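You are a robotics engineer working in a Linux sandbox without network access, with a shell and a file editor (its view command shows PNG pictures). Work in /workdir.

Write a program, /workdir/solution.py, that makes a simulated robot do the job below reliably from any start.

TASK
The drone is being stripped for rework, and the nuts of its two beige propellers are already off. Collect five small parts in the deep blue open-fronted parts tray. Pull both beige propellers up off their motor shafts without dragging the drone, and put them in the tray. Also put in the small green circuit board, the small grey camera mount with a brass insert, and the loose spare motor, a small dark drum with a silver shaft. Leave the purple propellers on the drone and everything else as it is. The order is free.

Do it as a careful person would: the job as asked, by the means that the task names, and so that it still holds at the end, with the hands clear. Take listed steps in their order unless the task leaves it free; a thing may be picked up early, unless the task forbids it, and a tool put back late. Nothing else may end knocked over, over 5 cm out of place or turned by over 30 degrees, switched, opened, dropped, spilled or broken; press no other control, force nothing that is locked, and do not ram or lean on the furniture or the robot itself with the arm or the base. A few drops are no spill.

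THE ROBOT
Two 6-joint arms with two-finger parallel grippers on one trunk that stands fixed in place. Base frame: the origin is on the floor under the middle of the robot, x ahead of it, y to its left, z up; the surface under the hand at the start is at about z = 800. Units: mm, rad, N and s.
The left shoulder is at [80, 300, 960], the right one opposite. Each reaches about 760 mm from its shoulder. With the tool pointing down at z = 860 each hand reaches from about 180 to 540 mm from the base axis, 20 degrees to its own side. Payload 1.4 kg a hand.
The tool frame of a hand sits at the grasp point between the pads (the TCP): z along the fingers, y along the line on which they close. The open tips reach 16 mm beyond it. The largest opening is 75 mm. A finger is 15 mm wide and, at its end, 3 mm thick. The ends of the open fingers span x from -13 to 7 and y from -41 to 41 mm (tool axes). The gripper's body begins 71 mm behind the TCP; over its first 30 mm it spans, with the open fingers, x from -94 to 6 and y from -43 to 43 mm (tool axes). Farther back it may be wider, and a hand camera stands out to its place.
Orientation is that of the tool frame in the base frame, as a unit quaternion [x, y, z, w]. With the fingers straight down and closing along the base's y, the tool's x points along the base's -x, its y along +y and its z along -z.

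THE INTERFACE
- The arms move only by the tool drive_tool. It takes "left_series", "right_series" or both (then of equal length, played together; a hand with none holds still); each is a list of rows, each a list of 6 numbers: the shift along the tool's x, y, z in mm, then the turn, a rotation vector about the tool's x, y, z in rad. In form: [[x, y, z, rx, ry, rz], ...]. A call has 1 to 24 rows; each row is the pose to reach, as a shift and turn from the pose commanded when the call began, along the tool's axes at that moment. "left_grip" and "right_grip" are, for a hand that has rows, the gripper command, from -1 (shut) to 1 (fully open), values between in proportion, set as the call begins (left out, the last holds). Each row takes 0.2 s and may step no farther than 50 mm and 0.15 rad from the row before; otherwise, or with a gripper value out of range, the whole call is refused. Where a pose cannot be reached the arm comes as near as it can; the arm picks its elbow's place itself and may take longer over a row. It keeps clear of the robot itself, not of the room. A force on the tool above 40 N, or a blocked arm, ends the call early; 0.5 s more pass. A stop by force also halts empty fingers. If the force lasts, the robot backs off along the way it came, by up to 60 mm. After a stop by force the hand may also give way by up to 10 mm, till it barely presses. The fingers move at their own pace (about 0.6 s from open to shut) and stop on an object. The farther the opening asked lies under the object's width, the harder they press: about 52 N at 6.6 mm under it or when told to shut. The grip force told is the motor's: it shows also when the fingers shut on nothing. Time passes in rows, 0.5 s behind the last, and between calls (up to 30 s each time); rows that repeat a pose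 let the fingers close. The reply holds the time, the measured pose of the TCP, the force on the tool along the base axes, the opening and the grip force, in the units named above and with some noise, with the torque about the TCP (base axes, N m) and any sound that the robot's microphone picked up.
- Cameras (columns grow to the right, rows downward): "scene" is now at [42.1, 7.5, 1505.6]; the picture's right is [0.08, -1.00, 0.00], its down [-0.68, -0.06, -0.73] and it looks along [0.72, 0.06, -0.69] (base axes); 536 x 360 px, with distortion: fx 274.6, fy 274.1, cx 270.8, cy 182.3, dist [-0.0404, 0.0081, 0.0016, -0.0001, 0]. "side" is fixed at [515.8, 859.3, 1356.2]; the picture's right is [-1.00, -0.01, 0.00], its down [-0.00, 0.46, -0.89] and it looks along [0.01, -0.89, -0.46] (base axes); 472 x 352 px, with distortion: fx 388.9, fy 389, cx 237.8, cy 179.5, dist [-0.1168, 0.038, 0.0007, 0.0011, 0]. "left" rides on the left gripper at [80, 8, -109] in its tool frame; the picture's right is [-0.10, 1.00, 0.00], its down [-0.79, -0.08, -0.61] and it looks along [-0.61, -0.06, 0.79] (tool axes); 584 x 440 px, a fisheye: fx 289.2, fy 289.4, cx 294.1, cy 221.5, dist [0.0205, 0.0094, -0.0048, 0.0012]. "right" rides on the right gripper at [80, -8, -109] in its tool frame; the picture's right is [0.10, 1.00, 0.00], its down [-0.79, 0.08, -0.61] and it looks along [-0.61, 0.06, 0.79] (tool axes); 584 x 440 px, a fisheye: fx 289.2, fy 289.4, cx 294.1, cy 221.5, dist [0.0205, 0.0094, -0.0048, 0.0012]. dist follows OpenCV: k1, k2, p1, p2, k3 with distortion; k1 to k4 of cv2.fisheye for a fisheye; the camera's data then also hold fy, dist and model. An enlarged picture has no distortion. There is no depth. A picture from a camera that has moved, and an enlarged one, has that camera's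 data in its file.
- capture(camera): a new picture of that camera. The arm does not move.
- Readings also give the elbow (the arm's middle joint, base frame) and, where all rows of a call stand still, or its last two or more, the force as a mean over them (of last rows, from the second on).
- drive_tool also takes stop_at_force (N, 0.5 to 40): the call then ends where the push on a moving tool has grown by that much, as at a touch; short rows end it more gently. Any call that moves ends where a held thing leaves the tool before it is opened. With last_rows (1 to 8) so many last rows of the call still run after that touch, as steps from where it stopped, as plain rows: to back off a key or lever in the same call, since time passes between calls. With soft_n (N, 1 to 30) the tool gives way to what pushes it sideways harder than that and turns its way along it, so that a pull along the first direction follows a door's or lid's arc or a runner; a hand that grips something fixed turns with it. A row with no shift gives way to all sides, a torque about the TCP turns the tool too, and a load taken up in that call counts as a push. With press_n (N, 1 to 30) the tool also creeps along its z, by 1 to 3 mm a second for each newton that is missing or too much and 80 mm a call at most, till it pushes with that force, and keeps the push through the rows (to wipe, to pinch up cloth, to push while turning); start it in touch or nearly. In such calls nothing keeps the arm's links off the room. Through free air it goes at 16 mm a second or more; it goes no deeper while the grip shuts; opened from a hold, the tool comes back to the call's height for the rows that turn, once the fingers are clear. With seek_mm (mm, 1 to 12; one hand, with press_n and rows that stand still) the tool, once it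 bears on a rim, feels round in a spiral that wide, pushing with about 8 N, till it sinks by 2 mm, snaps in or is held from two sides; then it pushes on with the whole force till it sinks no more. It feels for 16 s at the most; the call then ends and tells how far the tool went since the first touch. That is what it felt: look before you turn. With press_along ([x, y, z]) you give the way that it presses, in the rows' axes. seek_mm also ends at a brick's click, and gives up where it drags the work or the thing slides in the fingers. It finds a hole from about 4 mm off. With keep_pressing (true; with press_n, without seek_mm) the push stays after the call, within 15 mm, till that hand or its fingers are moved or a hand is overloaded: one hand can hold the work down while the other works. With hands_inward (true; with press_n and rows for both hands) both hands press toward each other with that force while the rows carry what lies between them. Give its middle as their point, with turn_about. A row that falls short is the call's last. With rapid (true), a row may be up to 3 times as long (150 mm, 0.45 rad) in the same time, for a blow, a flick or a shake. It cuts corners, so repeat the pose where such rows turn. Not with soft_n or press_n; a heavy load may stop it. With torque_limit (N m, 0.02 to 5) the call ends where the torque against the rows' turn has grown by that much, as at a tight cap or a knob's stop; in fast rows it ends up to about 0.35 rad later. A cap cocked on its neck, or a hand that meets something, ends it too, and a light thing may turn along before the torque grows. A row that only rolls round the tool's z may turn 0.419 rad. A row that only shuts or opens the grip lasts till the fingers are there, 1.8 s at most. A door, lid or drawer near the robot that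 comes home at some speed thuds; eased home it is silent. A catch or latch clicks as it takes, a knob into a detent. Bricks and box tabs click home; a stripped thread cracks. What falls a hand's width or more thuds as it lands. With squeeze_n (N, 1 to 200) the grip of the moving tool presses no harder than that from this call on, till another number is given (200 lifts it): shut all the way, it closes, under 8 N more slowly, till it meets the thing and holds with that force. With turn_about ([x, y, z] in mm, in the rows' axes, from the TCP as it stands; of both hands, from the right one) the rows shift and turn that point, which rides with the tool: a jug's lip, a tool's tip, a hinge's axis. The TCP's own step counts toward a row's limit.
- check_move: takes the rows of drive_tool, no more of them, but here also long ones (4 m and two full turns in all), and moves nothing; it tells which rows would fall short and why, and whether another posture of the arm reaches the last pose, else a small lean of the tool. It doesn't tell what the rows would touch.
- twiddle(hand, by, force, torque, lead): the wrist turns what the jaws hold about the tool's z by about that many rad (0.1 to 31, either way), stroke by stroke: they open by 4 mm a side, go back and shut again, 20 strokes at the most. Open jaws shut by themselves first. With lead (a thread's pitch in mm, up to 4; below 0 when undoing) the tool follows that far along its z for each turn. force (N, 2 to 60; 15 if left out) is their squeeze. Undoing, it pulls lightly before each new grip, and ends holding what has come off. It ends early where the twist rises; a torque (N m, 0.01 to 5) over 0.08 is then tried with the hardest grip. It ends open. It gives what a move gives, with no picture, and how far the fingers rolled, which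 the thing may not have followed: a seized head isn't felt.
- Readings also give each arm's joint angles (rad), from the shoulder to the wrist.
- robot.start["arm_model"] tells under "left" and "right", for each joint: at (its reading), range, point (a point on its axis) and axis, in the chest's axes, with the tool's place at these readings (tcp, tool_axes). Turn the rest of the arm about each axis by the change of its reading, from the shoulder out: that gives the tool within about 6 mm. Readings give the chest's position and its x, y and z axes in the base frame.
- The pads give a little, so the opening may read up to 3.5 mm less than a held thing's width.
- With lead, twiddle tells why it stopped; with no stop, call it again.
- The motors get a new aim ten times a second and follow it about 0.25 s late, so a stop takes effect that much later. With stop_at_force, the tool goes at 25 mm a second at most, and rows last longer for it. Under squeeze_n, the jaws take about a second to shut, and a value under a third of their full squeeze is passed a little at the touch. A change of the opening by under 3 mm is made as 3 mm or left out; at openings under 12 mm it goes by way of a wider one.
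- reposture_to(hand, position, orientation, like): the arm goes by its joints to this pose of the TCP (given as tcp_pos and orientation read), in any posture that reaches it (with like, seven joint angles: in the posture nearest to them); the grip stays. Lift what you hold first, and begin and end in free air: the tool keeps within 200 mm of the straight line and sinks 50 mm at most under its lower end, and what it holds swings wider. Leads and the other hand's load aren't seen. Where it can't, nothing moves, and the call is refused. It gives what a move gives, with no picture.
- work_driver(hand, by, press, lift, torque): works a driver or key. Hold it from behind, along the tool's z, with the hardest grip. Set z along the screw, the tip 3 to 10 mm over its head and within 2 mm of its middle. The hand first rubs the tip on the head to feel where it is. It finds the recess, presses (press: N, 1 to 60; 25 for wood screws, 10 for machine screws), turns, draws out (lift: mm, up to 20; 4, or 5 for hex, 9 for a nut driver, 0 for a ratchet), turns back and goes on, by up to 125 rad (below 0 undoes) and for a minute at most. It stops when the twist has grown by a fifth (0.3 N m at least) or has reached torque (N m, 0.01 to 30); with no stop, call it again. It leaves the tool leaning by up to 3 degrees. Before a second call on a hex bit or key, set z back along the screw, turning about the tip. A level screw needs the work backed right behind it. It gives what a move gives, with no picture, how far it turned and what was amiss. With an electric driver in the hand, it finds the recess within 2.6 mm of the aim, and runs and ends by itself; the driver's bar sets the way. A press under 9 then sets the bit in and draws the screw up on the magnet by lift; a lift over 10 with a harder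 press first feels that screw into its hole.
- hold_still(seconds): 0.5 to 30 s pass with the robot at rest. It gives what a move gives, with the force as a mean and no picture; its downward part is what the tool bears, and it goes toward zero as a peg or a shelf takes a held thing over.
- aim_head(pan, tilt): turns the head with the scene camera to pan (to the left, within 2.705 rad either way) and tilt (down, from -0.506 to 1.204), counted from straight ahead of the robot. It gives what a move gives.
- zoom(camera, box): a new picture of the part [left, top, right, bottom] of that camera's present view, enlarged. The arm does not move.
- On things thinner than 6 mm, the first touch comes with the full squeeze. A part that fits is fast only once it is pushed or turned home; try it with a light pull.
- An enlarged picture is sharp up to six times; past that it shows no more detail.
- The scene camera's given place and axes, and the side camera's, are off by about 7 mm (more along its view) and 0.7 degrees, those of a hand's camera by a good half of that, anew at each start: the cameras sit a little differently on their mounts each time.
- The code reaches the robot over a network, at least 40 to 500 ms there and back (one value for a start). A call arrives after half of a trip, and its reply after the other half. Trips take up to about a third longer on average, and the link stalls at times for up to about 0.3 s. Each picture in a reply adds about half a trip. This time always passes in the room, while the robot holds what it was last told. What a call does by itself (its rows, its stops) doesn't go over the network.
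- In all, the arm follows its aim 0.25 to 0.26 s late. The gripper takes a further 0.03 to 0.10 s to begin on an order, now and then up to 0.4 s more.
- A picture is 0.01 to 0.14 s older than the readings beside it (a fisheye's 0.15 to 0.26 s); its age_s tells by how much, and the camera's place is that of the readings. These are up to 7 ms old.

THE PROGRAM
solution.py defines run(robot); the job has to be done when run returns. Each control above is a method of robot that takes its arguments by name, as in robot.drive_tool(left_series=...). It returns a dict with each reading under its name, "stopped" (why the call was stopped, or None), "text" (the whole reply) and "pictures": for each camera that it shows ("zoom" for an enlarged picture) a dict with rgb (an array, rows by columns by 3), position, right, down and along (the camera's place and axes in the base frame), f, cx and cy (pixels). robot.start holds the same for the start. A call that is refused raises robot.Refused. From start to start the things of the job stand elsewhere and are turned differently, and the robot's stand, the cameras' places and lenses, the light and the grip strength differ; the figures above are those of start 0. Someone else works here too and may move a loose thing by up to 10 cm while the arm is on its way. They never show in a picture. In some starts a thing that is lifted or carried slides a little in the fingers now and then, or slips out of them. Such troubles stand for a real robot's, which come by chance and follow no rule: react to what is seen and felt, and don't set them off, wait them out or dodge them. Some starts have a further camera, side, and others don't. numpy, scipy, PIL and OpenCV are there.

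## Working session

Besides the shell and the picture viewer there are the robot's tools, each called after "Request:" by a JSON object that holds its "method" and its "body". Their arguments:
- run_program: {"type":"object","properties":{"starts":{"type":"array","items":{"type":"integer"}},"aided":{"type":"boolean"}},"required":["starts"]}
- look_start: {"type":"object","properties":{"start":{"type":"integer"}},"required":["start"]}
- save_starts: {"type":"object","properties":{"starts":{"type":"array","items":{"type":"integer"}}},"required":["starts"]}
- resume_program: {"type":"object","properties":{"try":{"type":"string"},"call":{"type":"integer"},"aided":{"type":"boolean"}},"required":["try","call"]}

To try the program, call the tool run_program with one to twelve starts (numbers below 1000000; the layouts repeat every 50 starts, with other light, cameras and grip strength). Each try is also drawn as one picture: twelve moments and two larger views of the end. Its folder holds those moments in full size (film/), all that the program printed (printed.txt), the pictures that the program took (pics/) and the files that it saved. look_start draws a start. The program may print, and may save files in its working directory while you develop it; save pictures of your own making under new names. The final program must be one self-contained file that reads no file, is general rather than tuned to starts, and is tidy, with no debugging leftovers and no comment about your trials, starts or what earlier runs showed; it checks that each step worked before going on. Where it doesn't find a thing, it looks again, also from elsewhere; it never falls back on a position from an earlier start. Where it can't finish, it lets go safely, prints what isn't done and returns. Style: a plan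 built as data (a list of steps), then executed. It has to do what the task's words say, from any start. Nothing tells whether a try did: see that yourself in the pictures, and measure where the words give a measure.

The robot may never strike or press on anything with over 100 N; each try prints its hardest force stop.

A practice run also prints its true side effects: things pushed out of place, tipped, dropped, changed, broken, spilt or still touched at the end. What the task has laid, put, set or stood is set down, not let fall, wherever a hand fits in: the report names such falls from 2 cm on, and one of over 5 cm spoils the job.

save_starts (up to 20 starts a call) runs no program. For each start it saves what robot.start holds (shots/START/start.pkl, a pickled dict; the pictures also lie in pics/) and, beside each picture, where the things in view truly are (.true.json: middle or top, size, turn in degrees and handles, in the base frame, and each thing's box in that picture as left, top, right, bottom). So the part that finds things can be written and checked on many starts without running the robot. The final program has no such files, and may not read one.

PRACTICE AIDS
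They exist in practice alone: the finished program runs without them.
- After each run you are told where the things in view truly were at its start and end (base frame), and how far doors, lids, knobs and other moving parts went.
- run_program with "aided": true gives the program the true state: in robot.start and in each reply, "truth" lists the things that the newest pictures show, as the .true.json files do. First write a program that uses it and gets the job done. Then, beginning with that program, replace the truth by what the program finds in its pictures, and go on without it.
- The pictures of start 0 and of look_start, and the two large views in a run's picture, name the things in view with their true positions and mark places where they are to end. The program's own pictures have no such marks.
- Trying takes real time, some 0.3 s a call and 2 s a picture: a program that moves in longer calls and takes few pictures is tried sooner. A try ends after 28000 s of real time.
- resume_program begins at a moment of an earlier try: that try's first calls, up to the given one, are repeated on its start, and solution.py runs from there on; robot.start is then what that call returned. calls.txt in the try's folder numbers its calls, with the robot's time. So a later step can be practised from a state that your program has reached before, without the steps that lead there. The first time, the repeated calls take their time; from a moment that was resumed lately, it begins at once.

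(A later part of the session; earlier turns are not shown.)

```bash
cd /workdir && cp -r src src_v5 2>/dev/null; ls; ls runs | tail -15; wc -l src/*.py; cat dev/show.sh; cat dev/build.sh
```

```text
dev
pics
runs
shots
solution.py
src
src_handover
src_v1
src_v2
src_v3
src_v4
src_v5
start0
view
028_start69
029_start58
030_start58
031_start106
031_start57
031_start61
031_start63
031_start67
031_start68
031_start69
031_start70
031_start71
031_start72
031_start73
031_start74
  359 src/10_base.py
  219 src/20_arm.py
  218 src/30_see.py
  139 src/40_room.py
  236 src/50_grasp.py
  211 src/60_job.py
  297 src/70_skills.py
   78 src/80_plan.py
 1757 total
#!/bin/bash
cd /workdir; R=${1:-$(ls -d runs/* | tail -1)}; sed 's/\.0\b//g;s/np.float[0-9]*//g;s/array//g;s/  */ /g;s/\[ /[/g;s/\. / /g;s/\.\]/]/g' $R/out.txt | cut -c1-${W:-190}
#!/bin/bash
# build.sh [checkpoint [extra.py]]
cd /workdir; cat src/[1-8]*.py $2 dev/log.py > solution.py
[ -n "$1" ] && echo "RESUME='/workdir/$1'" >> solution.py
python3 -c "import ast;ast.parse(open('solution.py').read())"
```

```bash
cd /workdir && cat src/10_base.py src/20_arm.py
```

```text
"""Collect two beige propellers, a circuit board, a camera mount and a spare motor in the blue tray.

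All places are kept in the frame of the head camera's map of the bench. A hand camera's picture is
matched against that map to tell where the hand truly is, since the motors' readings are off.
Units are mm, rad and N.
"""
import collections
import contextlib
import copy
import functools
import itertools
import re
from dataclasses import dataclass, replace

import cv2
import numpy as np
from scipy.optimize import least_squares, minimize
from scipy.spatial.distance import cdist
from scipy.spatial.transform import Rotation

BENCH, FELT, FELT_SPECKLE = 800.0, 805.0, 0.035
UP = np.array([0.0, 0.0, 1.0])
FULL_OPENING = 75.0
WORK_AREA = (200, 900), (-500, 700)
rad = np.radians


class Trouble(Exception):
    """A step did not work; the plan may look again and retry it."""


# ---------------------------------------------------------------- geometry

def unit(v):
    return np.asarray(v, float) / np.linalg.norm(v)


def heading(angle):
    return np.array([np.cos(angle), np.sin(angle), 0.0])


def wrap(angle, period=2 * np.pi):
    return (angle + period / 2) % period - period / 2


def turn(vector):
    return cv2.Rodrigues(np.asarray(vector, float))[0]


def turn_of(matrix):
    return Rotation.from_matrix(matrix).as_rotvec()


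def tool_axes(yaw, lean=0.0, side_lean=0.0):
    """Fingers down with the camera behind them, leaning toward yaw and then to the side."""
    return turn(yaw * UP) @ turn([0, -lean, 0]) @ turn([side_lean, 0, 0]) @ np.diag([-1.0, 1.0, -1.0])


@dataclass
class Pose:
    p: np.ndarray
    R: np.ndarray

    @property
    def yaw(self):
        return np.arctan2(self.R[1, 0], self.R[0, 0])

    def __matmul__(self, other):
        return Pose(self.p + self.R @ other.p, self.R @ other.R)

    def inverse(self):
        return Pose(-self.R.T @ self.p, self.R.T)

    def carry(self, points):
        return np.asarray(points, float) @ self.R.T + self.p

    def local(self, points):
        return (np.asarray(points, float) - self.p) @ self.R

    def hits(self, rays, z):
        """Where rays, given along the pose's own axes, meet a level."""
        rays = rays @ self.R.T
        return self.p + rays * ((z - self.p[2]) / rays[..., 2:])

    def shifted(self, shift):
        return Pose(self.p + shift, self.R)

    def nudged(self, twist):
        """Shifted and turned (about its own origin) along the base axes."""
        return Pose(self.p + twist[:3], turn(twist[3:]) @ self.R)

    def twist_to(self, other):
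        return np.r_[other.p - self.p, turn_of(other.R @ self.R.T)]

    def line_to(self, other, step=40.0, angle=0.12):
        twist = self.twist_to(other)
        count = int(max(1, np.ceil(np.linalg.norm(twist[:3]) / step), np.ceil(np.linalg.norm(twist[3:]) / angle)))
        return [self.nudged(twist * (i + 1) / count) for i in range(count)]


def thinned(start, poses, step=36.0, angle=0.12):
    """Rows that follow a path, each as long as a row may well be."""
    fine = [pose for a, b in zip([start] + poses, poses) for pose in a.line_to(b, step / 5, angle / 5)]
    rows = [start]
    for pose, following in zip(fine, fine[1:]):
        twist = rows[-1].twist_to(following)
        if np.linalg.norm(twist[:3]) > step or np.linalg.norm(twist[3:]) > angle:
            rows.append(pose)
    return rows[1:] + [fine[-1]]


# ---------------------------------------------------------------- pictures

class View:
    """A picture with its lens and its camera's pose."""

    def __init__(self, picture):
        self.rgb = np.asarray(picture["rgb"])
        self.height, self.width = self.rgb.shape[:2]
        u, _, vt = np.linalg.svd(np.array([picture["right"], picture["down"], picture["along"]], float).T)
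        self.pose = Pose(np.array(picture["position"], float), u @ vt)
        self.focal = np.array([picture["f"], picture.get("fy", picture["f"])])
        self.middle = np.array([picture["cx"], picture["cy"]])
        self.dist = np.array(picture.get("dist", np.zeros(5)), float)
        self.fisheye = picture.get("model") == "fisheye"
        self.usable = np.ones((self.height, self.width), bool)
        if self.fisheye:
            rows, columns = np.mgrid[:self.height, :self.width]
            self.usable = np.hypot(columns - self.middle[0], rows - self.middle[1]) < 1.08 * self.focal[0]

    def placed(self, pose):
        view = copy.copy(self)
        view.pose = pose
        return view

    def reduced(self, width):
        view, scale = copy.copy(self), width / self.width
        view.rgb = cv2.resize(self.rgb, None, fx=scale, fy=scale, interpolation=cv2.INTER_AREA)
        view.height, view.width = view.rgb.shape[:2]
        view.usable = cv2.resize(self.usable.astype(np.float32), (view.width, view.height), interpolation=cv2.INTER_AREA) > 0.99
        view.focal, view.middle = self.focal * scale, (self.middle + 0.5) * scale - 0.5
        return view

    def _fisheye_gain(self, angle):
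        k, a2 = self.dist, np.minimum(angle * angle, 2.5)
        return 1 + a2 * (k[0] + a2 * (k[1] + a2 * (k[2] + a2 * k[3])))

    def _project(self, local):
        x, y, z, k = local[..., 0], local[..., 1], local[..., 2], self.dist
        if self.fisheye:
            r = np.maximum(np.hypot(x, y), 1e-9)
            angle = np.arctan2(r, z)
            gain = angle * self._fisheye_gain(angle) / r
            a, b = x * gain, y * gain
        else:
            z = np.maximum(z, 1e-3)
            x, y = x / z, y / z
            r2 = np.minimum(x * x + y * y, 4.0)
            gain = 1 + r2 * (k[0] + r2 * (k[1] + r2 * k[4]))
            a = x * gain + 2 * k[2] * x * y + k[3] * (r2 + 2 * x * x)
            b = y * gain + k[2] * (r2 + 2 * y * y) + 2 * k[3] * x * y
        return np.stack([a, b], -1) * self.focal + self.middle

    def pixels(self, points):
        return self._project(self.pose.local(points))

    def local_rays(self, pixels):
        m = (np.asarray(pixels, float) - self.middle) / self.focal
        if self.fisheye:
            angle = r = np.maximum(np.linalg.norm(m, axis=-1, keepdims=True), 1e-9)
            for _ in range(6):
                angle = r / self._fisheye_gain(angle)
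            return np.concatenate([m / r * np.sin(angle), np.cos(angle)], -1)
        rays = np.concatenate([m, np.ones_like(m[..., :1])], -1)
        for _ in range(6):
            rays[..., :2] += (pixels - self._project(rays)) / self.focal
        return rays / np.linalg.norm(rays, axis=-1, keepdims=True)

    def on_level(self, pixels, z):
        return self.pose.hits(self.local_rays(pixels), z)

    def sample(self, image, points):
        """The image's values where a 2D array of points shows, and which of them are in sight."""
        uv = np.clip(self.pixels(points), -10, 5000).astype(np.float32)
        seen = cv2.remap(self.usable.astype(np.float32), uv[..., 0], uv[..., 1], cv2.INTER_LINEAR) > 0.99
        return cv2.remap(image.astype(np.float32), uv[..., 0], uv[..., 1], cv2.INTER_LINEAR), seen


def level_grid(x_range, y_range, z, cell):
    x, y = np.meshgrid(np.arange(*x_range, cell), np.arange(*y_range, cell), indexing="ij")
    return np.stack([x, y, np.full_like(x, z)], -1).astype(float)


def blur(image, sigma):
    return cv2.GaussianBlur(image.astype(np.float32), (0, 0), sigma)


def top_view(rgb, grid, eye):
    """Colours over a level grid, as the picture of a camera at eye that looks straight down."""
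    cell, corner = grid[1, 0, 0] - grid[0, 0, 0], grid[-1, -1]
    return View({"rgb": np.clip(rgb, 0, 255).astype(np.uint8)[::-1, ::-1].copy(), "position": eye,
                 "right": [0, -1, 0], "down": [-1, 0, 0], "along": [0, 0, -1], "f": (eye[2] - corner[2]) / cell,
                 "cx": (corner[1] - eye[1]) / cell, "cy": (corner[0] - eye[0]) / cell})


class Head:
    """The head camera. It stays as it is aimed, so that all its pictures share one frame."""

    CELL = 0.8

    def __init__(self, robot, pan, tilt):
        self.robot = robot
        robot.aim_head(pan=pan, tilt=tilt)
        self.twist = np.zeros(6)
        self.wide = self.capture()

    def mend(self, twist):
        self.twist = twist
        self.wide = self.capture()

    def _view(self, picture):
        view = View(picture)
        return view.placed(view.pose.nudged(self.twist))

    def capture(self):
        return self._view(self.robot.capture(camera="scene")["pictures"]["scene"])

    def zoom(self, points):
        """An enlarged picture that takes in these points."""
        size = np.array([self.wide.width, self.wide.height], float)
        pixels = np.clip(self.wide.pixels(points).reshape(-1, 2), 0, size)
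        half = size / 2 * np.clip((np.ptp(pixels, axis=0) / size).max(), 1 / 6, 1)
        middle = np.clip((pixels.min(0) + pixels.max(0)) / 2, half, size - half)
        reply = self.robot.zoom(camera="scene", box=np.r_[middle - half, middle + half].tolist())
        return self._view(reply["pictures"]["zoom"])

    def survey(self):
        """Enlarged pictures of the whole bench, joined to one as if the camera looked straight down."""
        wide = self.wide = self.capture()
        grid = level_grid(*WORK_AREA, BENCH, self.CELL)
        rough, _ = wide.sample(wide.rgb, grid)
        total, weights = np.zeros_like(rough), np.zeros(grid.shape[:2], np.float32)
        for tile in (tile for band in np.array_split(grid, 2) for tile in np.array_split(band, 4, axis=1)):
            view = self.zoom(tile[::10, ::10])
            rgb, seen = view.sample(view.rgb, grid)
            weight = np.minimum(cv2.distanceTransform(seen.astype(np.uint8), cv2.DIST_L2, 3), 40) ** 2
            gain = (rough[seen].mean(0) + 1) / (rgb[seen].mean(0) + 1) if seen.any() else 1
            total += rgb * gain * weight[..., None]
            weights += weight
        return top_view((total + 1e-3 * rough) / (weights[..., None] + 1e-3), grid, wide.pose.p)


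@dataclass
class Fix:
    """A camera's pose, the information matrix of its fit, and the matched rays and bench points."""
    pose: Pose
    information: np.ndarray
    rays: np.ndarray
    points: np.ndarray


def true_seat(eye, fixes, ends, length):
    """The twist that mends the head camera's height and tilt, from hand-camera fixes and a known length."""
    def misfit(x):
        mended = eye.nudged(np.r_[0, 0, x[:3], 0])
        a, b = mended.hits(eye.local(ends), ends[0][2])
        misses = [(fix.pose.nudged(twist).hits(fix.rays, fix.points[:, 2:])
                   - mended.hits(eye.local(fix.points), fix.points[:, 2:]))[:, :2].ravel()
                  for fix, twist in zip(fixes, x[3:].reshape(-1, 6))]
        return np.concatenate([[20 * (np.linalg.norm(a - b) - length), x[0] / 15, x[1] / 0.012, x[2] / 0.012]] + misses)

    scale = [1, 0.002, 0.002] + [1, 1, 1, 0.005, 0.005, 0.005] * len(fixes)
    return np.r_[0, 0, least_squares(misfit, np.zeros(len(scale)), x_scale=scale).x[:3], 0]


class BenchMap:
    """The bench top's mottling seen from straight above; tells where a hand camera really is."""

    CELL, PATCH = 1.5, 14

    def __init__(self, survey):
        self.grid = level_grid(*WORK_AREA, BENCH, self.CELL)
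        light = np.log(survey.rgb.mean(-1) + 12)
        speckle, _ = survey.sample(blur(abs(blur(light, 1.0) - blur(light, 3.0)), 6.0), self.grid)
        self.grid[speckle > FELT_SPECKLE, 2] = FELT
        self.texture, self.known = self._flatten(survey)

    def _flatten(self, view, window=np.s_[:, :]):
        grid = self.grid[window]
        grey, seen = view.sample(blur(np.log(view.rgb.mean(-1) + 12), 0.7), grid)
        blue, _ = view.sample(blueness(view.rgb), grid)
        seen &= blue < 0.1
        fine, coarse = (blur(grey * seen, s) / (blur(seen, s) + 1e-6) for s in (1.0, 6.0))
        return (np.tanh((fine - coarse) / 0.08) * seen).astype(np.float32), seen

    def _matches(self, view, reach):
        """Bench points as the view places them, and where the map has the same patches."""
        h, height = self.PATCH, view.pose.p[2] - BENCH
        near = np.linalg.norm(self.grid[..., :2] - view.pose.p[:2], axis=-1) < 3.2 * height + 60
        if height < 15 or not near.any():
            return np.zeros((0, 3)), np.zeros((0, 3))
        rows, columns = np.flatnonzero(near.any(1)), np.flatnonzero(near.any(0))
        window = np.s_[rows[0]:rows[-1] + 1, columns[0]:columns[-1] + 1]
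        texture, seen = self._flatten(view, window)
        grid, padded = self.grid[window], np.pad(self.texture[window], reach)
        whole = cv2.erode((seen & (self.known & near)[window]).astype(np.uint8), np.ones((2 * h + 1, 2 * h + 1)),
                          borderValue=0)
        stride = int(np.clip(np.sqrt(whole.sum() / 500), 5, 16))
        here, there = [], []
        for i, j in np.argwhere(whole[::stride, ::stride]) * stride:
            score = cv2.matchTemplate(padded[i - h:i + h + 2 * reach + 1, j - h:j + h + 2 * reach + 1],
                                      texture[i - h:i + h + 1, j - h:j + h + 1], cv2.TM_CCOEFF_NORMED)
            _, best, _, (b, a) = cv2.minMaxLoc(score)
            if best > 0.55 and 0 < a < 2 * reach and 0 < b < 2 * reach:
                shift = [a + peak_offset(score[a - 1:a + 2, b]) - reach, b + peak_offset(score[a, b - 1:b + 2]) - reach, 0]
                here.append(grid[i, j])
                there.append(grid[i, j] + self.CELL * np.array(shift))
        return np.array(here), np.array(there)

    def locate(self, view, reach=28):
        """Where the camera truly is, or None."""
        guess, twist = view.pose, np.zeros(6)
        for reach, tolerance in ((reach, 4.0), (6, 2.0), (3, 1.2)):
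            here, there = self._matches(view, reach)
            if len(here) < 25:
                return None
            _, agree = cv2.findHomography(here[:, :2], there[:, :2], cv2.RANSAC, tolerance)
            agree = agree.ravel() > 0
            if agree.sum() < 20:
                return None
            rays, there = view.local_rays(view.pixels(here[agree])), there[agree]

            def misfit(twist):
                return np.r_[(guess.nudged(twist).hits(rays, there[:, 2:]) - there)[:, :2].ravel(), twist[:3] / 15, twist[3:] / 0.1]

            fit = least_squares(misfit, twist, loss="soft_l1", f_scale=0.7, x_scale=[1, 1, 1, 0.01, 0.01, 0.01])
            twist = fit.x
            view = view.placed(guess.nudged(twist))
        if agree.sum() < 0.25 * len(agree) or np.linalg.norm(twist[:3]) > 45 or np.linalg.norm(twist[3:]) > 0.2:
            return None
        return Fix(view.pose, fit.jac.T @ fit.jac / 4.0, rays, there)


def peak_offset(three):
    return 0.5 * (three[0] - three[2]) / min(three[0] - 2 * three[1] + three[2], -1e-6)


def blueness(rgb):
    """1 on the tray and the work mat, which can both be moved."""
    r, _, b = np.moveaxis(blur(rgb, 1.5), -1, 0)
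    return ((b - r > 0.4 * b) & (b - r > 20)).astype(np.float32)


def tray_colour(rgb):
    """1 where a pixel has the tray's deep blue, as opposed to the work mat's sky blue."""
    r, g, b = np.moveaxis(blur(rgb, 0.7), -1, 0)
    return ((b - r > 0.38 * b) & (b - r > 12) & (g - r < 0.44 * (b - r)) & (g - r > 0.02 * (b - r))).astype(np.float32)


# ---------------------------------------------------------------- the arms

UPPER_ARM, FOREARM, WRIST_LINK, ELBOW_BEND = 264.0, 252.24, 74.0, 0.2402
WRIST_TO_TCP = np.array([44.0, 0.0, 166.3])
JOINT_LOW = np.array([-2.4, -1.45, 0.62, -1.49, -1.45, -2.0])
JOINT_HIGH = np.array([2.4, 2.0, 2.95, 1.49, 1.45, 2.0])
FINGER_CORNER = np.array([6.5, 0.0, 15.5])
FRICTION_LAG, SHOULDER_LAG = np.array([3, 7, 6, 5, 4, 3]) / 1000, np.array([0, 7.5, 0, 0, 0, 0]) / 1000


class Arm:
    """One arm. Poses are true ones, in the map's frame, unless their name says 'read'."""

    def __init__(self, robot, side):
        self.robot, self.side = robot, side
        self.sign = 1.0 if side == "left" else -1.0
        self.root = np.array(robot.start["chest position"]) + [60.0, 300.0 * self.sign, 0.0]
        self.reply = robot.start
        self.commanded = self.read_pose()
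        self.camera = self.commanded.inverse() @ View(robot.start["pictures"][side]).pose
        # Joint offsets (6) and the map's shift and turn (6), tracked by a Kalman filter.
        self.errors = np.zeros(12)
        self.covariance = np.diag(np.r_[rad([1.0, 1.0, 1.5, 3.0, 3.0, 3.0]), [10.0] * 3, [0.01] * 3] ** 2)
        self.sag = np.zeros(6)
        self.partner, self.located, self.mishaps = None, False, []
        self.popped = False  # whether the propeller on this arm's side has come loose

    # -- kinematics

    def links(self, q):
        """The tool's pose, and a point and the direction of each joint's axis."""
        R, p = np.eye(3), self.root.copy()
        points, axes = [], []
        offsets = ([0, 0, 0], [20, 0, 0], [0, 0, UPPER_ARM], [-60, 0, 245], [0, 0, WRIST_LINK], [0, 0, 0])
        for angle, offset, axis in zip(q, offsets, np.eye(3)[[2, 1, 1, 1, 0, 2]]):
            p = p + R @ offset
            points.append(p)
            axes.append(R @ axis)
            R = R @ turn(axis * angle)
        return Pose(p + R @ WRIST_TO_TCP, R), np.array(points), np.array(axes)

    def joints(self, read):
        """Joint angles for a read pose; the elbow's goes below its limit where the pose is too far."""
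        wrist = read.p - read.R @ WRIST_TO_TCP - self.root
        yaw = np.arctan2(wrist[1], wrist[0])
        m = turn(-yaw * UP) @ read.R
        pitch = wrap(np.arctan2(m[0, 2], m[2, 2]) - np.pi * 0.75) + np.pi * 0.75
        r = np.hypot(wrist[0], wrist[1]) - 20 - WRIST_LINK * np.sin(pitch)
        z = wrist[2] - WRIST_LINK * np.cos(pitch)
        bend = np.arccos(np.clip((r * r + z * z - UPPER_ARM ** 2 - FOREARM ** 2) / (2 * UPPER_ARM * FOREARM), -1, 1))
        shoulder = np.arctan2(r, z) - np.arctan2(FOREARM * np.sin(bend), UPPER_ARM + FOREARM * np.cos(bend))
        elbow = bend + ELBOW_BEND
        return np.array([yaw, shoulder, elbow, pitch - shoulder - elbow,
                         -np.arcsin(np.clip(m[1, 2], -1, 1)), np.arctan2(m[1, 0], m[1, 1])])

    def _error_matrix(self, read):
        _, points, axes = self.links(self.joints(read))
        return np.hstack([np.vstack([np.cross(axes, read.p - points).T, axes.T]), np.eye(6)])

    def as_true(self, read):
        return read.nudged(self._error_matrix(read) @ self.errors)

    def as_read(self, pose):
        read = pose
        for _ in range(3):
            read = pose.nudged(-self._error_matrix(read) @ self.errors)
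        return read

    def slack(self, read):
        """How far the nearest joint is from its limit; below zero the pose is out of reach."""
        q = self.joints(read)
        return min((q - JOINT_LOW).min(), (JOINT_HIGH - q).min())

    def doubt(self, pose):
        """A penalty for each time that the hand failed at about this pose."""
        twists = (pose.twist_to(other) for other in self.mishaps)
        return sum(6 for twist in twists if np.linalg.norm(twist[:3]) < 20 and np.linalg.norm(twist[3:]) < rad(10))

    # -- readings

    def read_pose(self):
        return Pose(np.array(self.reply[self.side + "_tcp_pos"]),
                    Rotation.from_quat(self.reply[self.side + "_orientation"]).as_matrix())

    def pose(self):
        return self.as_true(self.read_pose())

    def opening(self):
        return self.reply[self.side + "_gripper_width"]

    # -- moving

    def drive(self, reads, opening=None, **options):
        """Run through read poses, skipping one or two that are out of reach; raises Trouble at a refusal or a stop."""
        if opening is not None:
            options[self.side + "_grip"] = float(np.clip(2 * opening / FULL_OPENING - 1, -1, 1))
        shorts = 0
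        while reads:
            steps = [self.commanded.inverse() @ read for read in reads[:24]]
            options[self.side + "_series"] = [np.r_[s.p, turn_of(s.R)].tolist() for s in steps]
            try:
                self.reply = self.partner.reply = self.robot.drive_tool(**options)
            except self.robot.Refused as refusal:
                raise Trouble(f"a move was refused: {refusal}") from None
            self.popped |= "pop" in str(self.reply.get("heard"))
            short = re.search(r"out of reach[^\n]*?row (\d+)", self.reply["text"])
            done = int(short[1]) if short else len(steps)
            self.commanded = self.read_pose() if short or self.reply["stopped"] else reads[done - 1]
            shorts += bool(short)
            if self.reply["stopped"] or shorts > 2:
                raise Trouble(self.reply["stopped"] or f"the {self.side} arm cannot go that way")
            reads = reads[done:]
            if short and reads:
                reads = self.commanded.line_to(reads[0]) + reads[1:]

    def push_by(self, shift, step=4.0):
        """Shift the aim, keeping whatever lead it has over the soft joints."""
        self.drive(self.commanded.line_to(self.commanded.shifted(shift), step))

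    def glide(self, reads, step=14.0, touching=False, gain=0.3):
        """Pass through read poses in straight lines, aiming ahead of each joint by what friction makes it trail."""
        if not reads:
            raise Trouble(f"the {self.side} hand cannot reach that far")
        path, rows = [self.read_pose()], [self.commanded]
        for read in reads:
            path += path[-1].line_to(read, step, max(0.08, step / 320))
        q = np.array([self.joints(read) for read in path])
        lags = (FRICTION_LAG + SHOULDER_LAG * q[1:, 1:2].clip(0)) * np.tanh(np.diff(q, axis=0) / 0.0015)
        for aim in np.clip(q[1:] + self.sag + lags, JOINT_LOW, JOINT_HIGH):
            rows += rows[-1].line_to(self.links(aim)[0], 48.0, 0.145)
        self.drive(rows[1:])
        miss = np.linalg.norm(self.read_pose().p - reads[-1].p)
        dbg("glide", self.side, len(rows) - 1, touching, self.read_pose().p - reads[-1].p, (q[-1] - self.joints(self.read_pose())) * 1e3, self.sag * 1e3)  # dev
        if not touching and miss > 25:
            raise Trouble(f"something holds the {self.side} hand back")
        if not touching and miss < 13:
            self.sag = np.clip(self.sag + gain * (q[-1] - self.joints(self.read_pose())), -0.05, 0.05)

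    def settle(self, pose, within=2.0):
        """Bring the hand to rest at the pose; gives how far off it stays."""
        for _ in range(4):
            if np.linalg.norm(self.pose().p - pose.p) > within:
                self.glide([self.as_read(pose)], 6.0, gain=0.55)
        return np.linalg.norm(self.pose().p - pose.p)

    def lean_on(self, pose, depth):
        """Lower the hand slowly toward a depth under the pose, so that it rests lightly on what is there."""
        self.glide([self.as_read(pose.shifted(-depth * UP))], 4.0, touching=True)

    def relax(self):
        """Take the push off a hand that rests on something, or it would slide as soon as the fingers move."""
        self.drive(self.commanded.line_to(self.links(self.joints(self.read_pose()) + self.sag)[0].shifted(-1.5 * UP)))

    def grip(self, opening, squeeze=200.0, rows=5):
        with contextlib.suppress(Trouble):
            self.drive([self.commanded] * rows, opening, squeeze_n=float(squeeze))
        return self.opening()

    # -- the hand camera

    def look(self, load=None):
        return self.own_view(self.robot.capture(camera=self.side)["pictures"][self.side], load)

    def own_view(self, picture, load=None):
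        """A picture of this hand's camera, placed where the hand is, with the hand and its load masked."""
        view = View(picture)
        own, half = view.placed(self.camera), self.opening() / 2
        finger = [(x, y, z) for x, z, thick in ((8, 17, 3), (-6, 17, 3), (8, -12, 9), (8, -58, 34), (8, -73, 34), (-97, -58, 34))
                  for y in (half - 1, half + thick)]
        body = [(x, y, z) for x, z in ((9, -62), (9, -95), (-15, -150), (-97, -62)) for y in (-46, 0, 46)]
        mask = np.zeros(view.usable.shape, np.uint8)
        for points in (np.array(finger), np.array(finger) * [1, -1, 1], body):
            cv2.fillConvexPoly(mask, cv2.convexHull(own.pixels(points).astype(np.int32)), 1)
        for pixel in () if load is None else own.pixels(load[:, :3]).astype(int):
            cv2.circle(mask, pixel.tolist(), 14, 1, -1)
        view.usable = view.usable & (cv2.dilate(mask, np.ones((7, 7))) == 0)
        return view.placed(self.pose() @ self.camera)

    def calibrate_camera(self):
        """Find the camera's true seat on the hand from the open fingertips, dark before a light wall."""
        view = View(self.robot.capture(camera=self.side)["pictures"][self.side])
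        self.camera = self.read_pose().inverse() @ view.pose
        own, rays = view.placed(self.camera), []
        half = self.opening() / 2 + 1.9
        for side in (-1, 1):
            u, v = own.pixels(FINGER_CORNER + [0, side * half, 0]).astype(int)
            patch = cv2.resize(view.rgb[v - 30:v + 40, u - 35:u + 35].max(-1), None, fx=4, fy=4,
                               interpolation=cv2.INTER_CUBIC)
            light, dark = np.percentile(patch, [70, 2])
            _, labels, stats, _ = cv2.connectedComponentsWithStats((patch < 0.55 * light + 0.45 * dark).astype(np.uint8))
            finger = np.bincount(labels[-1], minlength=2)[1:].argmax() + 1
            if light < 1.8 * dark or len(stats) < 2 or not 8 < stats[finger, cv2.CC_STAT_TOP] < 230:
                return False
            rows, columns = np.nonzero(labels == finger)
            tip = np.array([columns[rows <= rows.min() + 3].mean(), rows.min()])
            rays.append(self.camera.R @ own.local_rays((tip + 0.5) / 4 - 0.5 + [u - 35, v - 30]))
        ranges = np.linalg.lstsq(np.array([-rays[0], rays[1]]).T, [0, 2 * half, 0], rcond=None)[0]
        left, right = rays[0] * ranges[0], rays[1] * ranges[1]
        seat = FINGER_CORNER - (left + right) / 2
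        if np.linalg.norm(right - left - [0, 2 * half, 0]) > 3.5 or np.linalg.norm(seat - self.camera.p) > 24:
            return False
        self.camera = Pose(seat, self.camera.R)
        return True

    def correct(self, fix):
        """Take in a measured pose of the hand camera."""
        read, seen = self.read_pose(), fix.pose @ self.camera.inverse()
        lever = np.eye(6)
        lever[:3, 3:] = np.cross(np.eye(3), seen.p - fix.pose.p).T
        noise = lever @ np.linalg.inv(fix.information) @ lever.T
        noise += np.diag(np.r_[[0.01 * max(seen.p[2] - BENCH, 30)] * 3, [0.003] * 3] ** 2)
        self.covariance += np.diag(np.r_[[0.002] * 3, [0.006] * 3, [1.0] * 3, [0.002] * 3] ** 2)
        H = self._error_matrix(read)
        gain = self.covariance @ H.T @ np.linalg.inv(H @ self.covariance @ H.T + noise)
        self.errors += gain @ (read.twist_to(seen) - H @ self.errors)
        self.covariance -= gain @ H @ self.covariance
        self.located = True
```

```bash
cd /workdir && cat src/50_grasp.py src/60_job.py
```

```text
# ---------------------------------------------------------------- choosing grips and places

@dataclass
class Part:
    """A kind of part: its finder and least score, its shape as points, its grips as (point, heading, width),
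    and the hand's leans in degrees, the best first."""
    find: object
    least: float
    period: float
    shape: np.ndarray
    grips: list
    grip_height: float
    spares: tuple = (30, 18)
    squeeze: float = 30.0
    width_tolerance: float = 7.0
    aim_tolerance: float = 5.0
    to_front: float = 0.1
    leans: tuple = (0, -14, -7, 7, 14, 21, 28, 35, 42)


def slab(length, width, low, high):
    return np.array([(x, y, z) for x in spaced(-length / 2, length / 2, 8) for y in spaced(-width / 2, width / 2, 8)
                     for z in (low, high)])


def drum(radius, low, high):
    return np.vstack([r * RING[::3] + z * UP for r in (radius / 2, radius) for z in (low, high)])


QUARTERS, CENTRE = np.arange(4) * np.pi / 2, np.zeros(3)
BLADES = np.vstack([(slab(56, 12, 1.5, 5.5) + [37, 0, 0]) @ turn(a * UP).T for a in THIRDS])
PARTS = {
    "board": Part(find_boards, 0.0, np.pi / 2, slab(36, 36, 0, 3), [(CENTRE, a, 36.0) for a in QUARTERS], 3.0, to_front=-0.05),
    "mount": Part(find_mounts, 0.7, np.pi, np.vstack([slab(44, 32, 0, 4), drum(6, 4, 15)]),
                  [(CENTRE, a, width) for a, width in zip(QUARTERS, (32.0, 44.0) * 2)], 4.0),
    "motor": Part(find_motors, 0.9, 1e-9, np.vstack([drum(DRUM_RADIUS, 0, DRUM_HEIGHT), drum(2.5, DRUM_HEIGHT, 33)]),
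                  [(CENTRE, a, 28.0) for a in rad(np.arange(0, 360, 15))], DRUM_HEIGHT, squeeze=45.0),
    "propeller": Part(find_propellers, 0.0, 2 * np.pi / 3, np.vstack([drum(6.5, 0, HUB_HEIGHT), BLADES]),
                      [(0.5 * heading(a), a, 13.0) for a in THIRDS], 5.0,
                      spares=(62, 50), squeeze=20.0, width_tolerance=2.6, aim_tolerance=2.5, to_front=0.0, leans=(35, 28, 42)),
}
PAD = np.array([(x, 0.0, z) for z in np.arange(16.0, -8, -1) for x in np.arange(z - 21, 7.1)])
HOVER, RELEASE, BLADE_OPENING, BLADE_APPROACH = 90.0, 14.0, 20.0, 23.0


@dataclass
class Grip:
    """The hand's pose on a thing, the thing's width there, and the opening to come and go with."""
    pose: Pose
    width: float
    opening: float
    score: float


class Held:
    """A thing in a hand: its pose, shape (load) and own up (level) in the hand's frame."""

    def __init__(self, kind, pose, width, by_blade=False):
        self.kind, self.pose, self.width, self.by_blade = kind, pose, width, by_blade
        self.load, self.level = as_balls(pose.carry(PARTS[kind].shape)), pose.R[:, 2]

    def laid(self, pose):
        """How the thing lies, at the bench's level, once the hand has let it go at this pose."""
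        rest = pose @ self.pose
        return Thing(self.kind, np.r_[rest.p[:2], BENCH], rest.yaw)


def outline_box(thing):
    shape = PARTS[thing.kind].shape
    low, high = shape.min(0), shape.max(0)
    return box(thing, (low[0], high[0]), (low[1], high[1]), thing.p[2] + high[2])


def column(arm, pose, heights):
    """Read poses straight above a pose, leaned where the reach asks for it; or None."""
    reads = [reachable(arm, pose.shifted(UP * height)) for height in heights]
    return None if any(read is None for read in reads) else reads


def top_grip(arm, thing, room):
    """The best grip from above with the fingertips on the bench; or None."""
    part, best = PARTS[thing.kind], None
    for (point, angle, width), lean in itertools.product(part.grips, rad(part.leans)):
        R = tool_axes(thing.yaw + angle, lean)
        pad = PAD @ R.T
        tip = pad[:, 2].min()
        middle = pad[pad[:, 2] < tip + part.grip_height].mean(0)
        pose = Pose(thing.pose.carry(point) - [middle[0], middle[1], tip], R)
        slack = arm.slack(arm.as_read(pose))
        reads = column(arm, pose, (0, 30, 60, HOVER)) if slack > 0.1 else None
        if not reads:
            continue
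        seen = room.in_sight((arm.as_true(reads[-1]) @ arm.camera).p, thing.p + 20 * RING[::6])
        for spare in part.spares:
            gap = min(room.clearance(arm, read, width + spare) for read in reads)
            score = (min(gap, 16) + spare / 6 - 20 * abs(lean - rad(part.leans[0])) + 20 * min(slack, 0.4) - width / 6
                     + 8 * seen - arm.doubt(pose))
            if gap > 3 and (best is None or score > best.score):
                best = Grip(pose, width, width + spare, score)
    return best


def on_blade(point, angle, pitch, sweep, flip, sign):
    """The hand's pose on the two faces of a blade with this heading and pitch, coming from its high edge."""
    y, z = flip * UP, np.array([-np.sin(sweep), -sign * np.cos(sweep), 0])
    R = turn(angle * UP) @ turn([sign * pitch, 0, 0]) @ np.array([np.cross(y, z), y, z]).T
    return Pose(point + UP * HUB_HEIGHT / 2 - R @ [-1, 0, 5], R)


def blade_grip(arm, propeller, room, drone):
    """The hand's pose to take a mounted propeller by a blade's faces, and its pose on that blade once it is off; or None.

    Where room is short, the fingers may lie a little askew of the blade.
    """
    def cost(radius, askew, steeper, sweep):
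        return 0.4 * (42 - radius) + 25 * abs(askew) + 40 * abs(steeper) + 6 * abs(sweep)

    best, best_score = None, -np.inf
    options = itertools.product((42, 35), rad([0, -10 * arm.sign]), rad([0, -6, 6]), rad(np.arange(-37.5, 46, 7.5)))
    for radius, askew, steeper, sweep in sorted(options, key=lambda option: cost(*option)):
        if best_score > 20 - cost(radius, askew, steeper, sweep):
            break
        for angle, flip in itertools.product(THIRDS, (1, -1)):
            point = radius * heading(angle)
            pose = propeller.pose @ on_blade(point + 1.5 * UP, angle + askew, BLADE_PITCH + steeper, sweep, flip, arm.sign)
            if arm.slack(pose) < -0.2:
                continue
            back = -BLADE_APPROACH * pose.R[:, 2]
            reads = [arm.as_read(pose.shifted(shift)) for shift in (0, back, 30 * UP, back + 40 * UP)]
            slack = min(map(arm.slack, reads))
            if slack > 0.02 and min(drone.clearance(arm, read, BLADE_OPENING) for read in reads) > 0:
                gap = min(room.clearance(arm, read, BLADE_OPENING) for read in reads)
                score = min(gap, 16) + 20 * min(slack, 0.2) - cost(radius, askew, steeper, sweep) - arm.doubt(pose)
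                if gap > -8 and score > best_score:
                    best = pose, on_blade(point, angle, BLADE_PITCH, sweep - arm.sign * askew, flip, arm.sign)
                    best_score = score
    return best


class Heap:
    """The heights of what lies in the tray, over the tray's own x and y."""

    CELL = 2.0

    def __init__(self):
        self.heights = np.full((161, 161), TRAY_FLOOR, np.float32)

    def _cells(self, points):
        cells = np.clip(np.round(points[..., :2] / self.CELL).astype(int) + 80, 0, 160)
        return cells[..., 0], cells[..., 1]

    def under(self, points):
        return self.heights[self._cells(points)]

    def add(self, thing):
        points = thing.pose.carry(PARTS[thing.kind].shape) - BENCH * UP
        points[:, 2] += np.median(self.under(points))
        tops = np.zeros_like(self.heights)
        np.maximum.at(tops, self._cells(points), points[:, 2])
        self.heights = np.maximum(self.heights, cv2.dilate(tops, disc(3)))


def tray_place(arm, held, tray, heap, room):
    """Where in the tray to let a part go, as the hand's pose in the tray's frame; or None.

    The tall parts go to the front end, which leaves the rest of the floor to the flat ones.
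    """
    load, opening = held.load[:, :3], held.width + RELEASE
    all_spots = level_grid((-96, 97), (-48, 49), 0, 8.0).reshape(-1, 1, 3)
    walls = Room(tray_boxes(Thing("tray", UP * BENCH)), trunk=False)
    ends, rest = hand_shape(round(opening), arm.sign)
    balls, options = np.vstack([held.load, ends, rest]), []
    for half, yaw, lean, side in itertools.product((0, np.pi), rad([-14, 0, 14]), rad(np.arange(-24, 37, 12)), rad([-14, 0, 14])):
        R = tool_axes(half + yaw, lean, side)
        tilt = np.arccos(min((R @ held.level)[2], 1))
        if tilt > rad(32) or arm.slack(tray.pose @ Pose(20 * UP, R)) < -0.3:
            continue
        rough = carried(Pose(np.array([0, 0, BENCH + 40]), R), balls[::9])
        spots = all_spots[walls.gaps((rough + np.pad(all_spots, ((0, 0), (0, 0), (0, 1)))).reshape(-1, 4)).reshape(-1, len(rough)).min(1) > 2]
        points = balls[:, :3] @ R.T + spots
        low = points[:, :len(load) + len(ends)]
        lift = (heap.under(low) - low[..., 2]).max(1)
        points[..., 2] += lift[:, None]
        middle = points[:, :len(load)].mean(1)
        fall = middle[:, 2] - TRAY_FLOOR - np.mean(load @ held.level - (load @ held.level).min())
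        flat = np.c_[points.reshape(-1, 3) + UP * BENCH, np.tile(balls[:, 3], len(spots))]
        gap = walls.gaps(flat).reshape(-1, len(balls)).min(1)
        score = np.minimum(gap, 13) - 0.5 * fall - 4 * abs(side) - 12 * tilt ** 2 + PARTS[held.kind].to_front * middle[:, 0]
        options += [(score[i], gap[i], Pose(spots[i, 0] + UP * lift[i], R)) for i in np.flatnonzero(gap > 7)]
    for _, gap, place in sorted(options, key=lambda option: -option[0]):
        pose = tray.pose @ place
        reads = column(arm, pose, np.arange(0, TRAY_HEIGHT + 30, 12)) if arm.slack(arm.as_read(pose)) > 0.05 else None
        if reads and all(room.clearance(arm, read, opening, held.load) > min(gap, 13) - 3 for read in reads):
            return place
    return None


def press_pose(arm, seat, room, drone):
    """Shut fingertips on a bare motor's top, just before its shaft, coming as steeply as the reach allows; or None."""
    best, best_score = None, -np.inf
    for pitch, swing, roll in itertools.product(rad(np.arange(45, 19, -5)), rad([0, -15, 15]), (np.pi / 2, -np.pi / 2)):
        toward = np.arctan2(*(seat - arm.root)[1::-1]) + swing
        R = tool_axes(toward, np.pi / 2 - pitch) @ turn(roll * UP)
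        pose = Pose(seat - 8 * heading(toward) + 1.5 * UP - R @ [1, 0, 16], R)
        reads = [arm.as_read(pose.shifted(UP * height)) for height in (-15, 30, 0)]
        if min(map(arm.slack, reads)) > 0.03 and drone.clearance(arm, reads[1], 0) > 8:
            gap = min(room.clearance(arm, read, 0) for read in reads[1:])
            score = min(gap, 28) + 30 * pitch - 12 * abs(swing)
            if gap > 0 and score > best_score:
                best, best_score = pose, score
    return best


def bench_places(arm, held, spots, room):
    """For each spot that has one, the hand's best pose to set a load down there, about as level as it was."""
    middle, ends = held.load[:, :3].mean(0), hand_shape(round(held.width), arm.sign)[0]
    level = Rotation.align_vectors([UP], [held.level])[0].as_matrix()
    steeper = np.cross(level[:, 2], -UP)
    steeper = steeper / max(np.linalg.norm(steeper), 0.1)
    for spot in spots:
        best = None
        for yaw, tilt in itertools.product(rad(np.arange(0, 360, 15)), rad([0, 8, 13, 18])):
            R = turn(yaw * UP) @ turn(steeper * tilt) @ level
            lowest = (np.vstack([held.load, ends])[:, :3] @ R[2]).min()
            pose = Pose(np.r_[(spot - R @ middle)[:2], BENCH - lowest], R)
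            reads = [arm.as_read(pose.shifted(shift)) for shift in (0, 60 * UP, -30 * R[:, 2])]
            slack = min(map(arm.slack, reads))
            if slack > 0.05:
                gap = min(room.clearance(arm, read, held.width + 14, held.load) for read in reads)
                score = min(gap, 16) - 30 * tilt + 10 * min(slack, 0.4)
                if gap > 9 and (best is None or score > best[0]):
                    best = score, pose
        if best:
            yield best[1]


# ---------------------------------------------------------------- what is known, and getting about

PARKED = {"left": [0.7, -0.4, 1.55, 0.5, 0.5, 0.0], "right": [0.0, -0.4, 1.55, 0.5, -0.25, 0.0]}
HEAD_AIMS = ((0.12, 0.95), (0.0, 0.88), (0.25, 1.0))
WANTED = {"mount": 1, "motor": 1, "board": 1, "propeller": 2}
EMPTY = 0.2


class Job:
    def __init__(self, robot):
        self.robot = robot
        self.left, self.right = self.arms = Arm(robot, "left"), Arm(robot, "right")
        self.left.partner, self.right.partner = self.right, self.left
        self.first_views = [arm.own_view(robot.start["pictures"][arm.side]) for arm in self.arms]
        self.head = self.map = self.tray = self.drone = self.blue = None
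        self.mappings, self.tray_doubts = 0, 0
        self.mounted, self.loose, self.unseen, self.held, self.slipped = {}, [], [], {}, {}
        self.heap, self.placed = Heap(), collections.Counter()

    def room(self, arm, without=None, drone=True):
        boxes = [outline_box(thing) for thing in self.loose + list(self.mounted.values()) if thing is not without]
        boxes += (tray_boxes(self.tray) if self.tray else []) + (drone_boxes(self.drone) if self.drone and drone else [])
        return Room(boxes, whole_arm(arm.partner, arm.partner.read_pose(), arm.partner.opening()))

    def stowed(self, kind):
        """How many parts of a kind were put in the tray and have not been seen outside it since."""
        outside = self.loose + list(self.mounted.values()) + list(self.held.values())
        return min(self.placed[kind], WANTED[kind] - sum(thing.kind == kind for thing in outside))

    def seat(self, side):
        """Where the propeller on that side rests on its motor."""
        return self.drone.pose.carry([0, getattr(self, side).sign * MOTOR_SPACING / 2, 0])

    def in_tray(self, points, margin=0.0):
        """Whether any of the points is over the tray."""
        return (abs(self.tray.pose.local(points)[..., :2]) < np.array([TRAY_LENGTH, TRAY_WIDTH]) / 2 + margin).all(-1).any()

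    def check_held(self, arm):
        held = self.held.get(arm.side)
        if held and arm.opening() < EMPTY:
            del self.held[arm.side]
            self.slipped[held.kind] = arm.pose().p
            raise Trouble(f"the {held.kind} slipped from the fingers")

    # -- moving

    def way(self, arm, goal, opening=None):
        """Read poses through free air to a read pose; a load that is low down is first lifted straight up."""
        held, pose = self.held.get(arm.side), arm.pose()
        heights = [height for height in (8, 25, 55, 90) if held and pose.p[2] + height < BENCH + 115]
        lift = column(arm, pose, heights) or []
        way = goal and free_way(arm, ([arm.commanded] + lift)[-1], goal, self.room(arm),
                                max(arm.opening(), opening or 0), held and held.load)
        if not way:
            raise Trouble(f"no free way for the {arm.side} arm")
        return [row for a, b in zip([arm.commanded] + lift, lift) for row in a.line_to(b)] + way

    def travel(self, arm, goal, opening=None):
        way = self.way(arm, goal, opening)
        arm.drive(way + way[-1:] * 2, opening)
        self.check_held(arm)

    def rise(self, arm):
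        """Straight up, to above the tray's rim."""
        pose = arm.pose()
        heights = np.arange(15, BENCH + TRAY_HEIGHT + 70 - pose.p[2], 15)
        reads = [read for read in (reachable(arm, pose.shifted(UP * height), rad(45)) for height in heights) if read]
        if reads:
            arm.drive(thinned(arm.commanded, reads))

    def fold(self, arm):
        goal = arm.links(PARKED[arm.side])[0]
        if np.linalg.norm(arm.commanded.p - goal.p) > 15:
            self.travel(arm, goal)

    def park(self, arm):
        """Fold an arm out of the way; where the other one bars it, that one goes first."""
        try:
            self.fold(arm)
        except Trouble:
            self.fold(arm.partner)
            self.fold(arm)

    # -- looking

    def look(self, arm):
        """A hand camera's picture, which also tells where the hand truly is."""
        held = self.held.get(arm.side)
        view = arm.look(held and held.load)
        fix = self.map.locate(view, 28 if arm.located else 45)
        if fix:
            p0 = arm.pose()  # dev
            arm.correct(fix)
            dbg("fix", arm.side, p0.twist_to(arm.pose()) * [1, 1, 1, 57, 57, 57], len(fix.rays))  # dev
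        else:  # dev
            dbg("nofix", arm.side)  # dev
        return view.placed(arm.pose() @ arm.camera)

    def parts_in(self, view, area, kind):
        """Parts of a kind that lie on the bench before the drone."""
        part = PARTS[kind]
        found = [thing for thing in part.find(view, area)
                 if thing.score > part.least and not self.in_tray(thing.p) and self.drone.pose.local(thing.p)[0] < -40]
        mounts = [thing for thing in self.loose if thing.kind == "mount" and kind == "motor"]
        return [thing for thing in found if all(np.linalg.norm(thing.p - mount.p) > 28 for mount in mounts)]

    def look_for(self, arm, thing):
        """The thing as a hand's camera sees it now. Missing it is trouble, unless the head has since seen it there again."""
        view = self.look(arm)
        seen = min(self.parts_in(view, around(thing.p, 160), thing.kind), key=lambda t: np.linalg.norm(t.p - thing.p), default=None)
        dbg("seen", thing.kind, seen and (seen.p - thing.p, round(np.degrees(wrap(seen.yaw - thing.yaw, PARTS[thing.kind].period))), round(float(seen.score), 2)))  # dev
        if seen:
            return replace(seen, yaw=thing.yaw + wrap(seen.yaw - thing.yaw, PARTS[thing.kind].period))
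        if any(np.linalg.norm(place - thing.p) < 12 for place in self.unseen):
            return thing
        if not self.room(arm, thing).in_sight(view.pose.p, thing.p + 20 * RING[::6]):
            return thing
        self.unseen.append(thing.p)
        raise Trouble(f"the {thing.kind} is not where it was")

    def survey(self):
        """With both arms out of the way, find the tray, the drone's propellers and the loose parts."""
        for arm in self.arms:
            self.park(arm)
        self.take_stock(self.head.survey())

    def take_stock(self, view):
        tray = find_tray(view)
        if not tray:
            raise Trouble("the tray is not to be seen")
        self.tray, self.blue = tray, cv2.dilate(tray_colour(self.head.wide.rgb), disc(3)) > 0
        if self.left.popped or self.right.popped:
            self.mounted = {side: thing for side in ("left", "right")
                            for thing in find_propellers(view, around(self.seat(side), 70), MOUNTED_LEVEL)
                            if np.linalg.norm(thing.p - self.seat(side)) < 14}
        else:
            self.mounted = dict(zip(("left", "right"), front_propellers(view)))
            self.drone = drone_at(self.mounted["left"].p, self.mounted["right"].p)
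        self.loose = []
        for kind in WANTED:
            self.loose += self.parts_in(view, WORK_AREA, kind)
        dbg("survey", self.tray.p, np.degrees(self.tray.yaw).round(), round(self.tray.score, 2), *[(t.kind, t.p, round(np.degrees(t.yaw)), round(float(t.score), 2)) for t in self.loose + list(self.mounted.values())])  # dev

    def tray_moved(self):
        """Whether the head camera sees the tray's blue beside where the last survey had it."""
        view = self.head.capture()
        near = cv2.dilate(tray_outline(view, self.tray), disc(30)) > 0
        beside = (tray_colour(view.rgb) > 0) & near & ~self.blue
        dbg("blue beside", cv2.morphologyEx(beside.astype(np.uint8), cv2.MORPH_OPEN, disc(1)).sum())  # dev
        return cv2.morphologyEx(beside.astype(np.uint8), cv2.MORPH_OPEN, disc(1)).sum() > 70


def front_propellers(view):
    """The left and the right one of two beige propellers that stand a motor spacing apart."""
    found = find_propellers(view, ((480, 880), (-420, 320)), MOUNTED_LEVEL)
    pairs = [(a, b) for a, b in itertools.permutations(found, 2) if abs(a.p[1] - b.p[1] - MOTOR_SPACING) < 20
             and abs(np.linalg.norm(a.p - b.p) - MOTOR_SPACING) < 14]
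    if not pairs:
        raise Trouble("the drone's beige propellers are not to be seen")
    return min(pairs, key=lambda pair: pair[0].p[0] + pair[1].p[0])


def drone_at(left, right):
    x, y, _ = left - right
    return Thing("drone", (left + right) / 2, np.arctan2(y, x) - np.pi / 2)


def get_bearings(job):
    """Raise the arms, seat the cameras, map the bench and find the things."""
    for arm in job.arms:
        job.rise(arm)
        job.park(arm)
        arm.calibrate_camera()
        dbg("camera", arm.camera.p)  # dev
    job.head = Head(job.robot, *HEAD_AIMS[job.mappings % len(HEAD_AIMS)])
    job.mappings += 1
    view = job.head.survey()
    rough = BenchMap(view)
    fixes = [fix for fix in (rough.locate(first, 40) for first in job.first_views) if fix]
    hubs = np.array([propeller.p + UP * HUB_HEIGHT / 2 for propeller in front_propellers(view)])
    job.head.mend(true_seat(view.pose, fixes, hubs, MOTOR_SPACING))
    view = view.placed(view.pose.nudged(job.head.twist))
    dbg("seat", len(fixes), job.head.twist * [1, 1, 1, 57, 57, 57])  # dev
    job.take_stock(view)
    job.map = BenchMap(view)


def recover(job):
    """Get both hands clear, keeping what they hold, and take a fresh look."""
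    for arm in job.arms:
        with contextlib.suppress(Trouble):
            job.check_held(arm)
        job.rise(arm)
    if job.map:
        job.survey()


def search(job, kind):
    """Look along the bench with the hands' cameras, which see behind what hides a part from the head."""
    for y in (150, 330, 510, -50, -250):
        arm = job.left if y > 0 else job.right
        job.park(arm.partner)
        spot = np.array([job.drone.p[0] - 280, y, BENCH + TRAY_HEIGHT + 50])
        with contextlib.suppress(Trouble):
            job.travel(arm, reachable(arm, Pose(spot, tool_axes(np.arctan2(*(spot - arm.root)[1::-1])))), FULL_OPENING)
            found = job.parts_in(job.look(arm), around(spot + [80, 0, 0], 240), kind)
            if found:
                job.loose += found
                return
```

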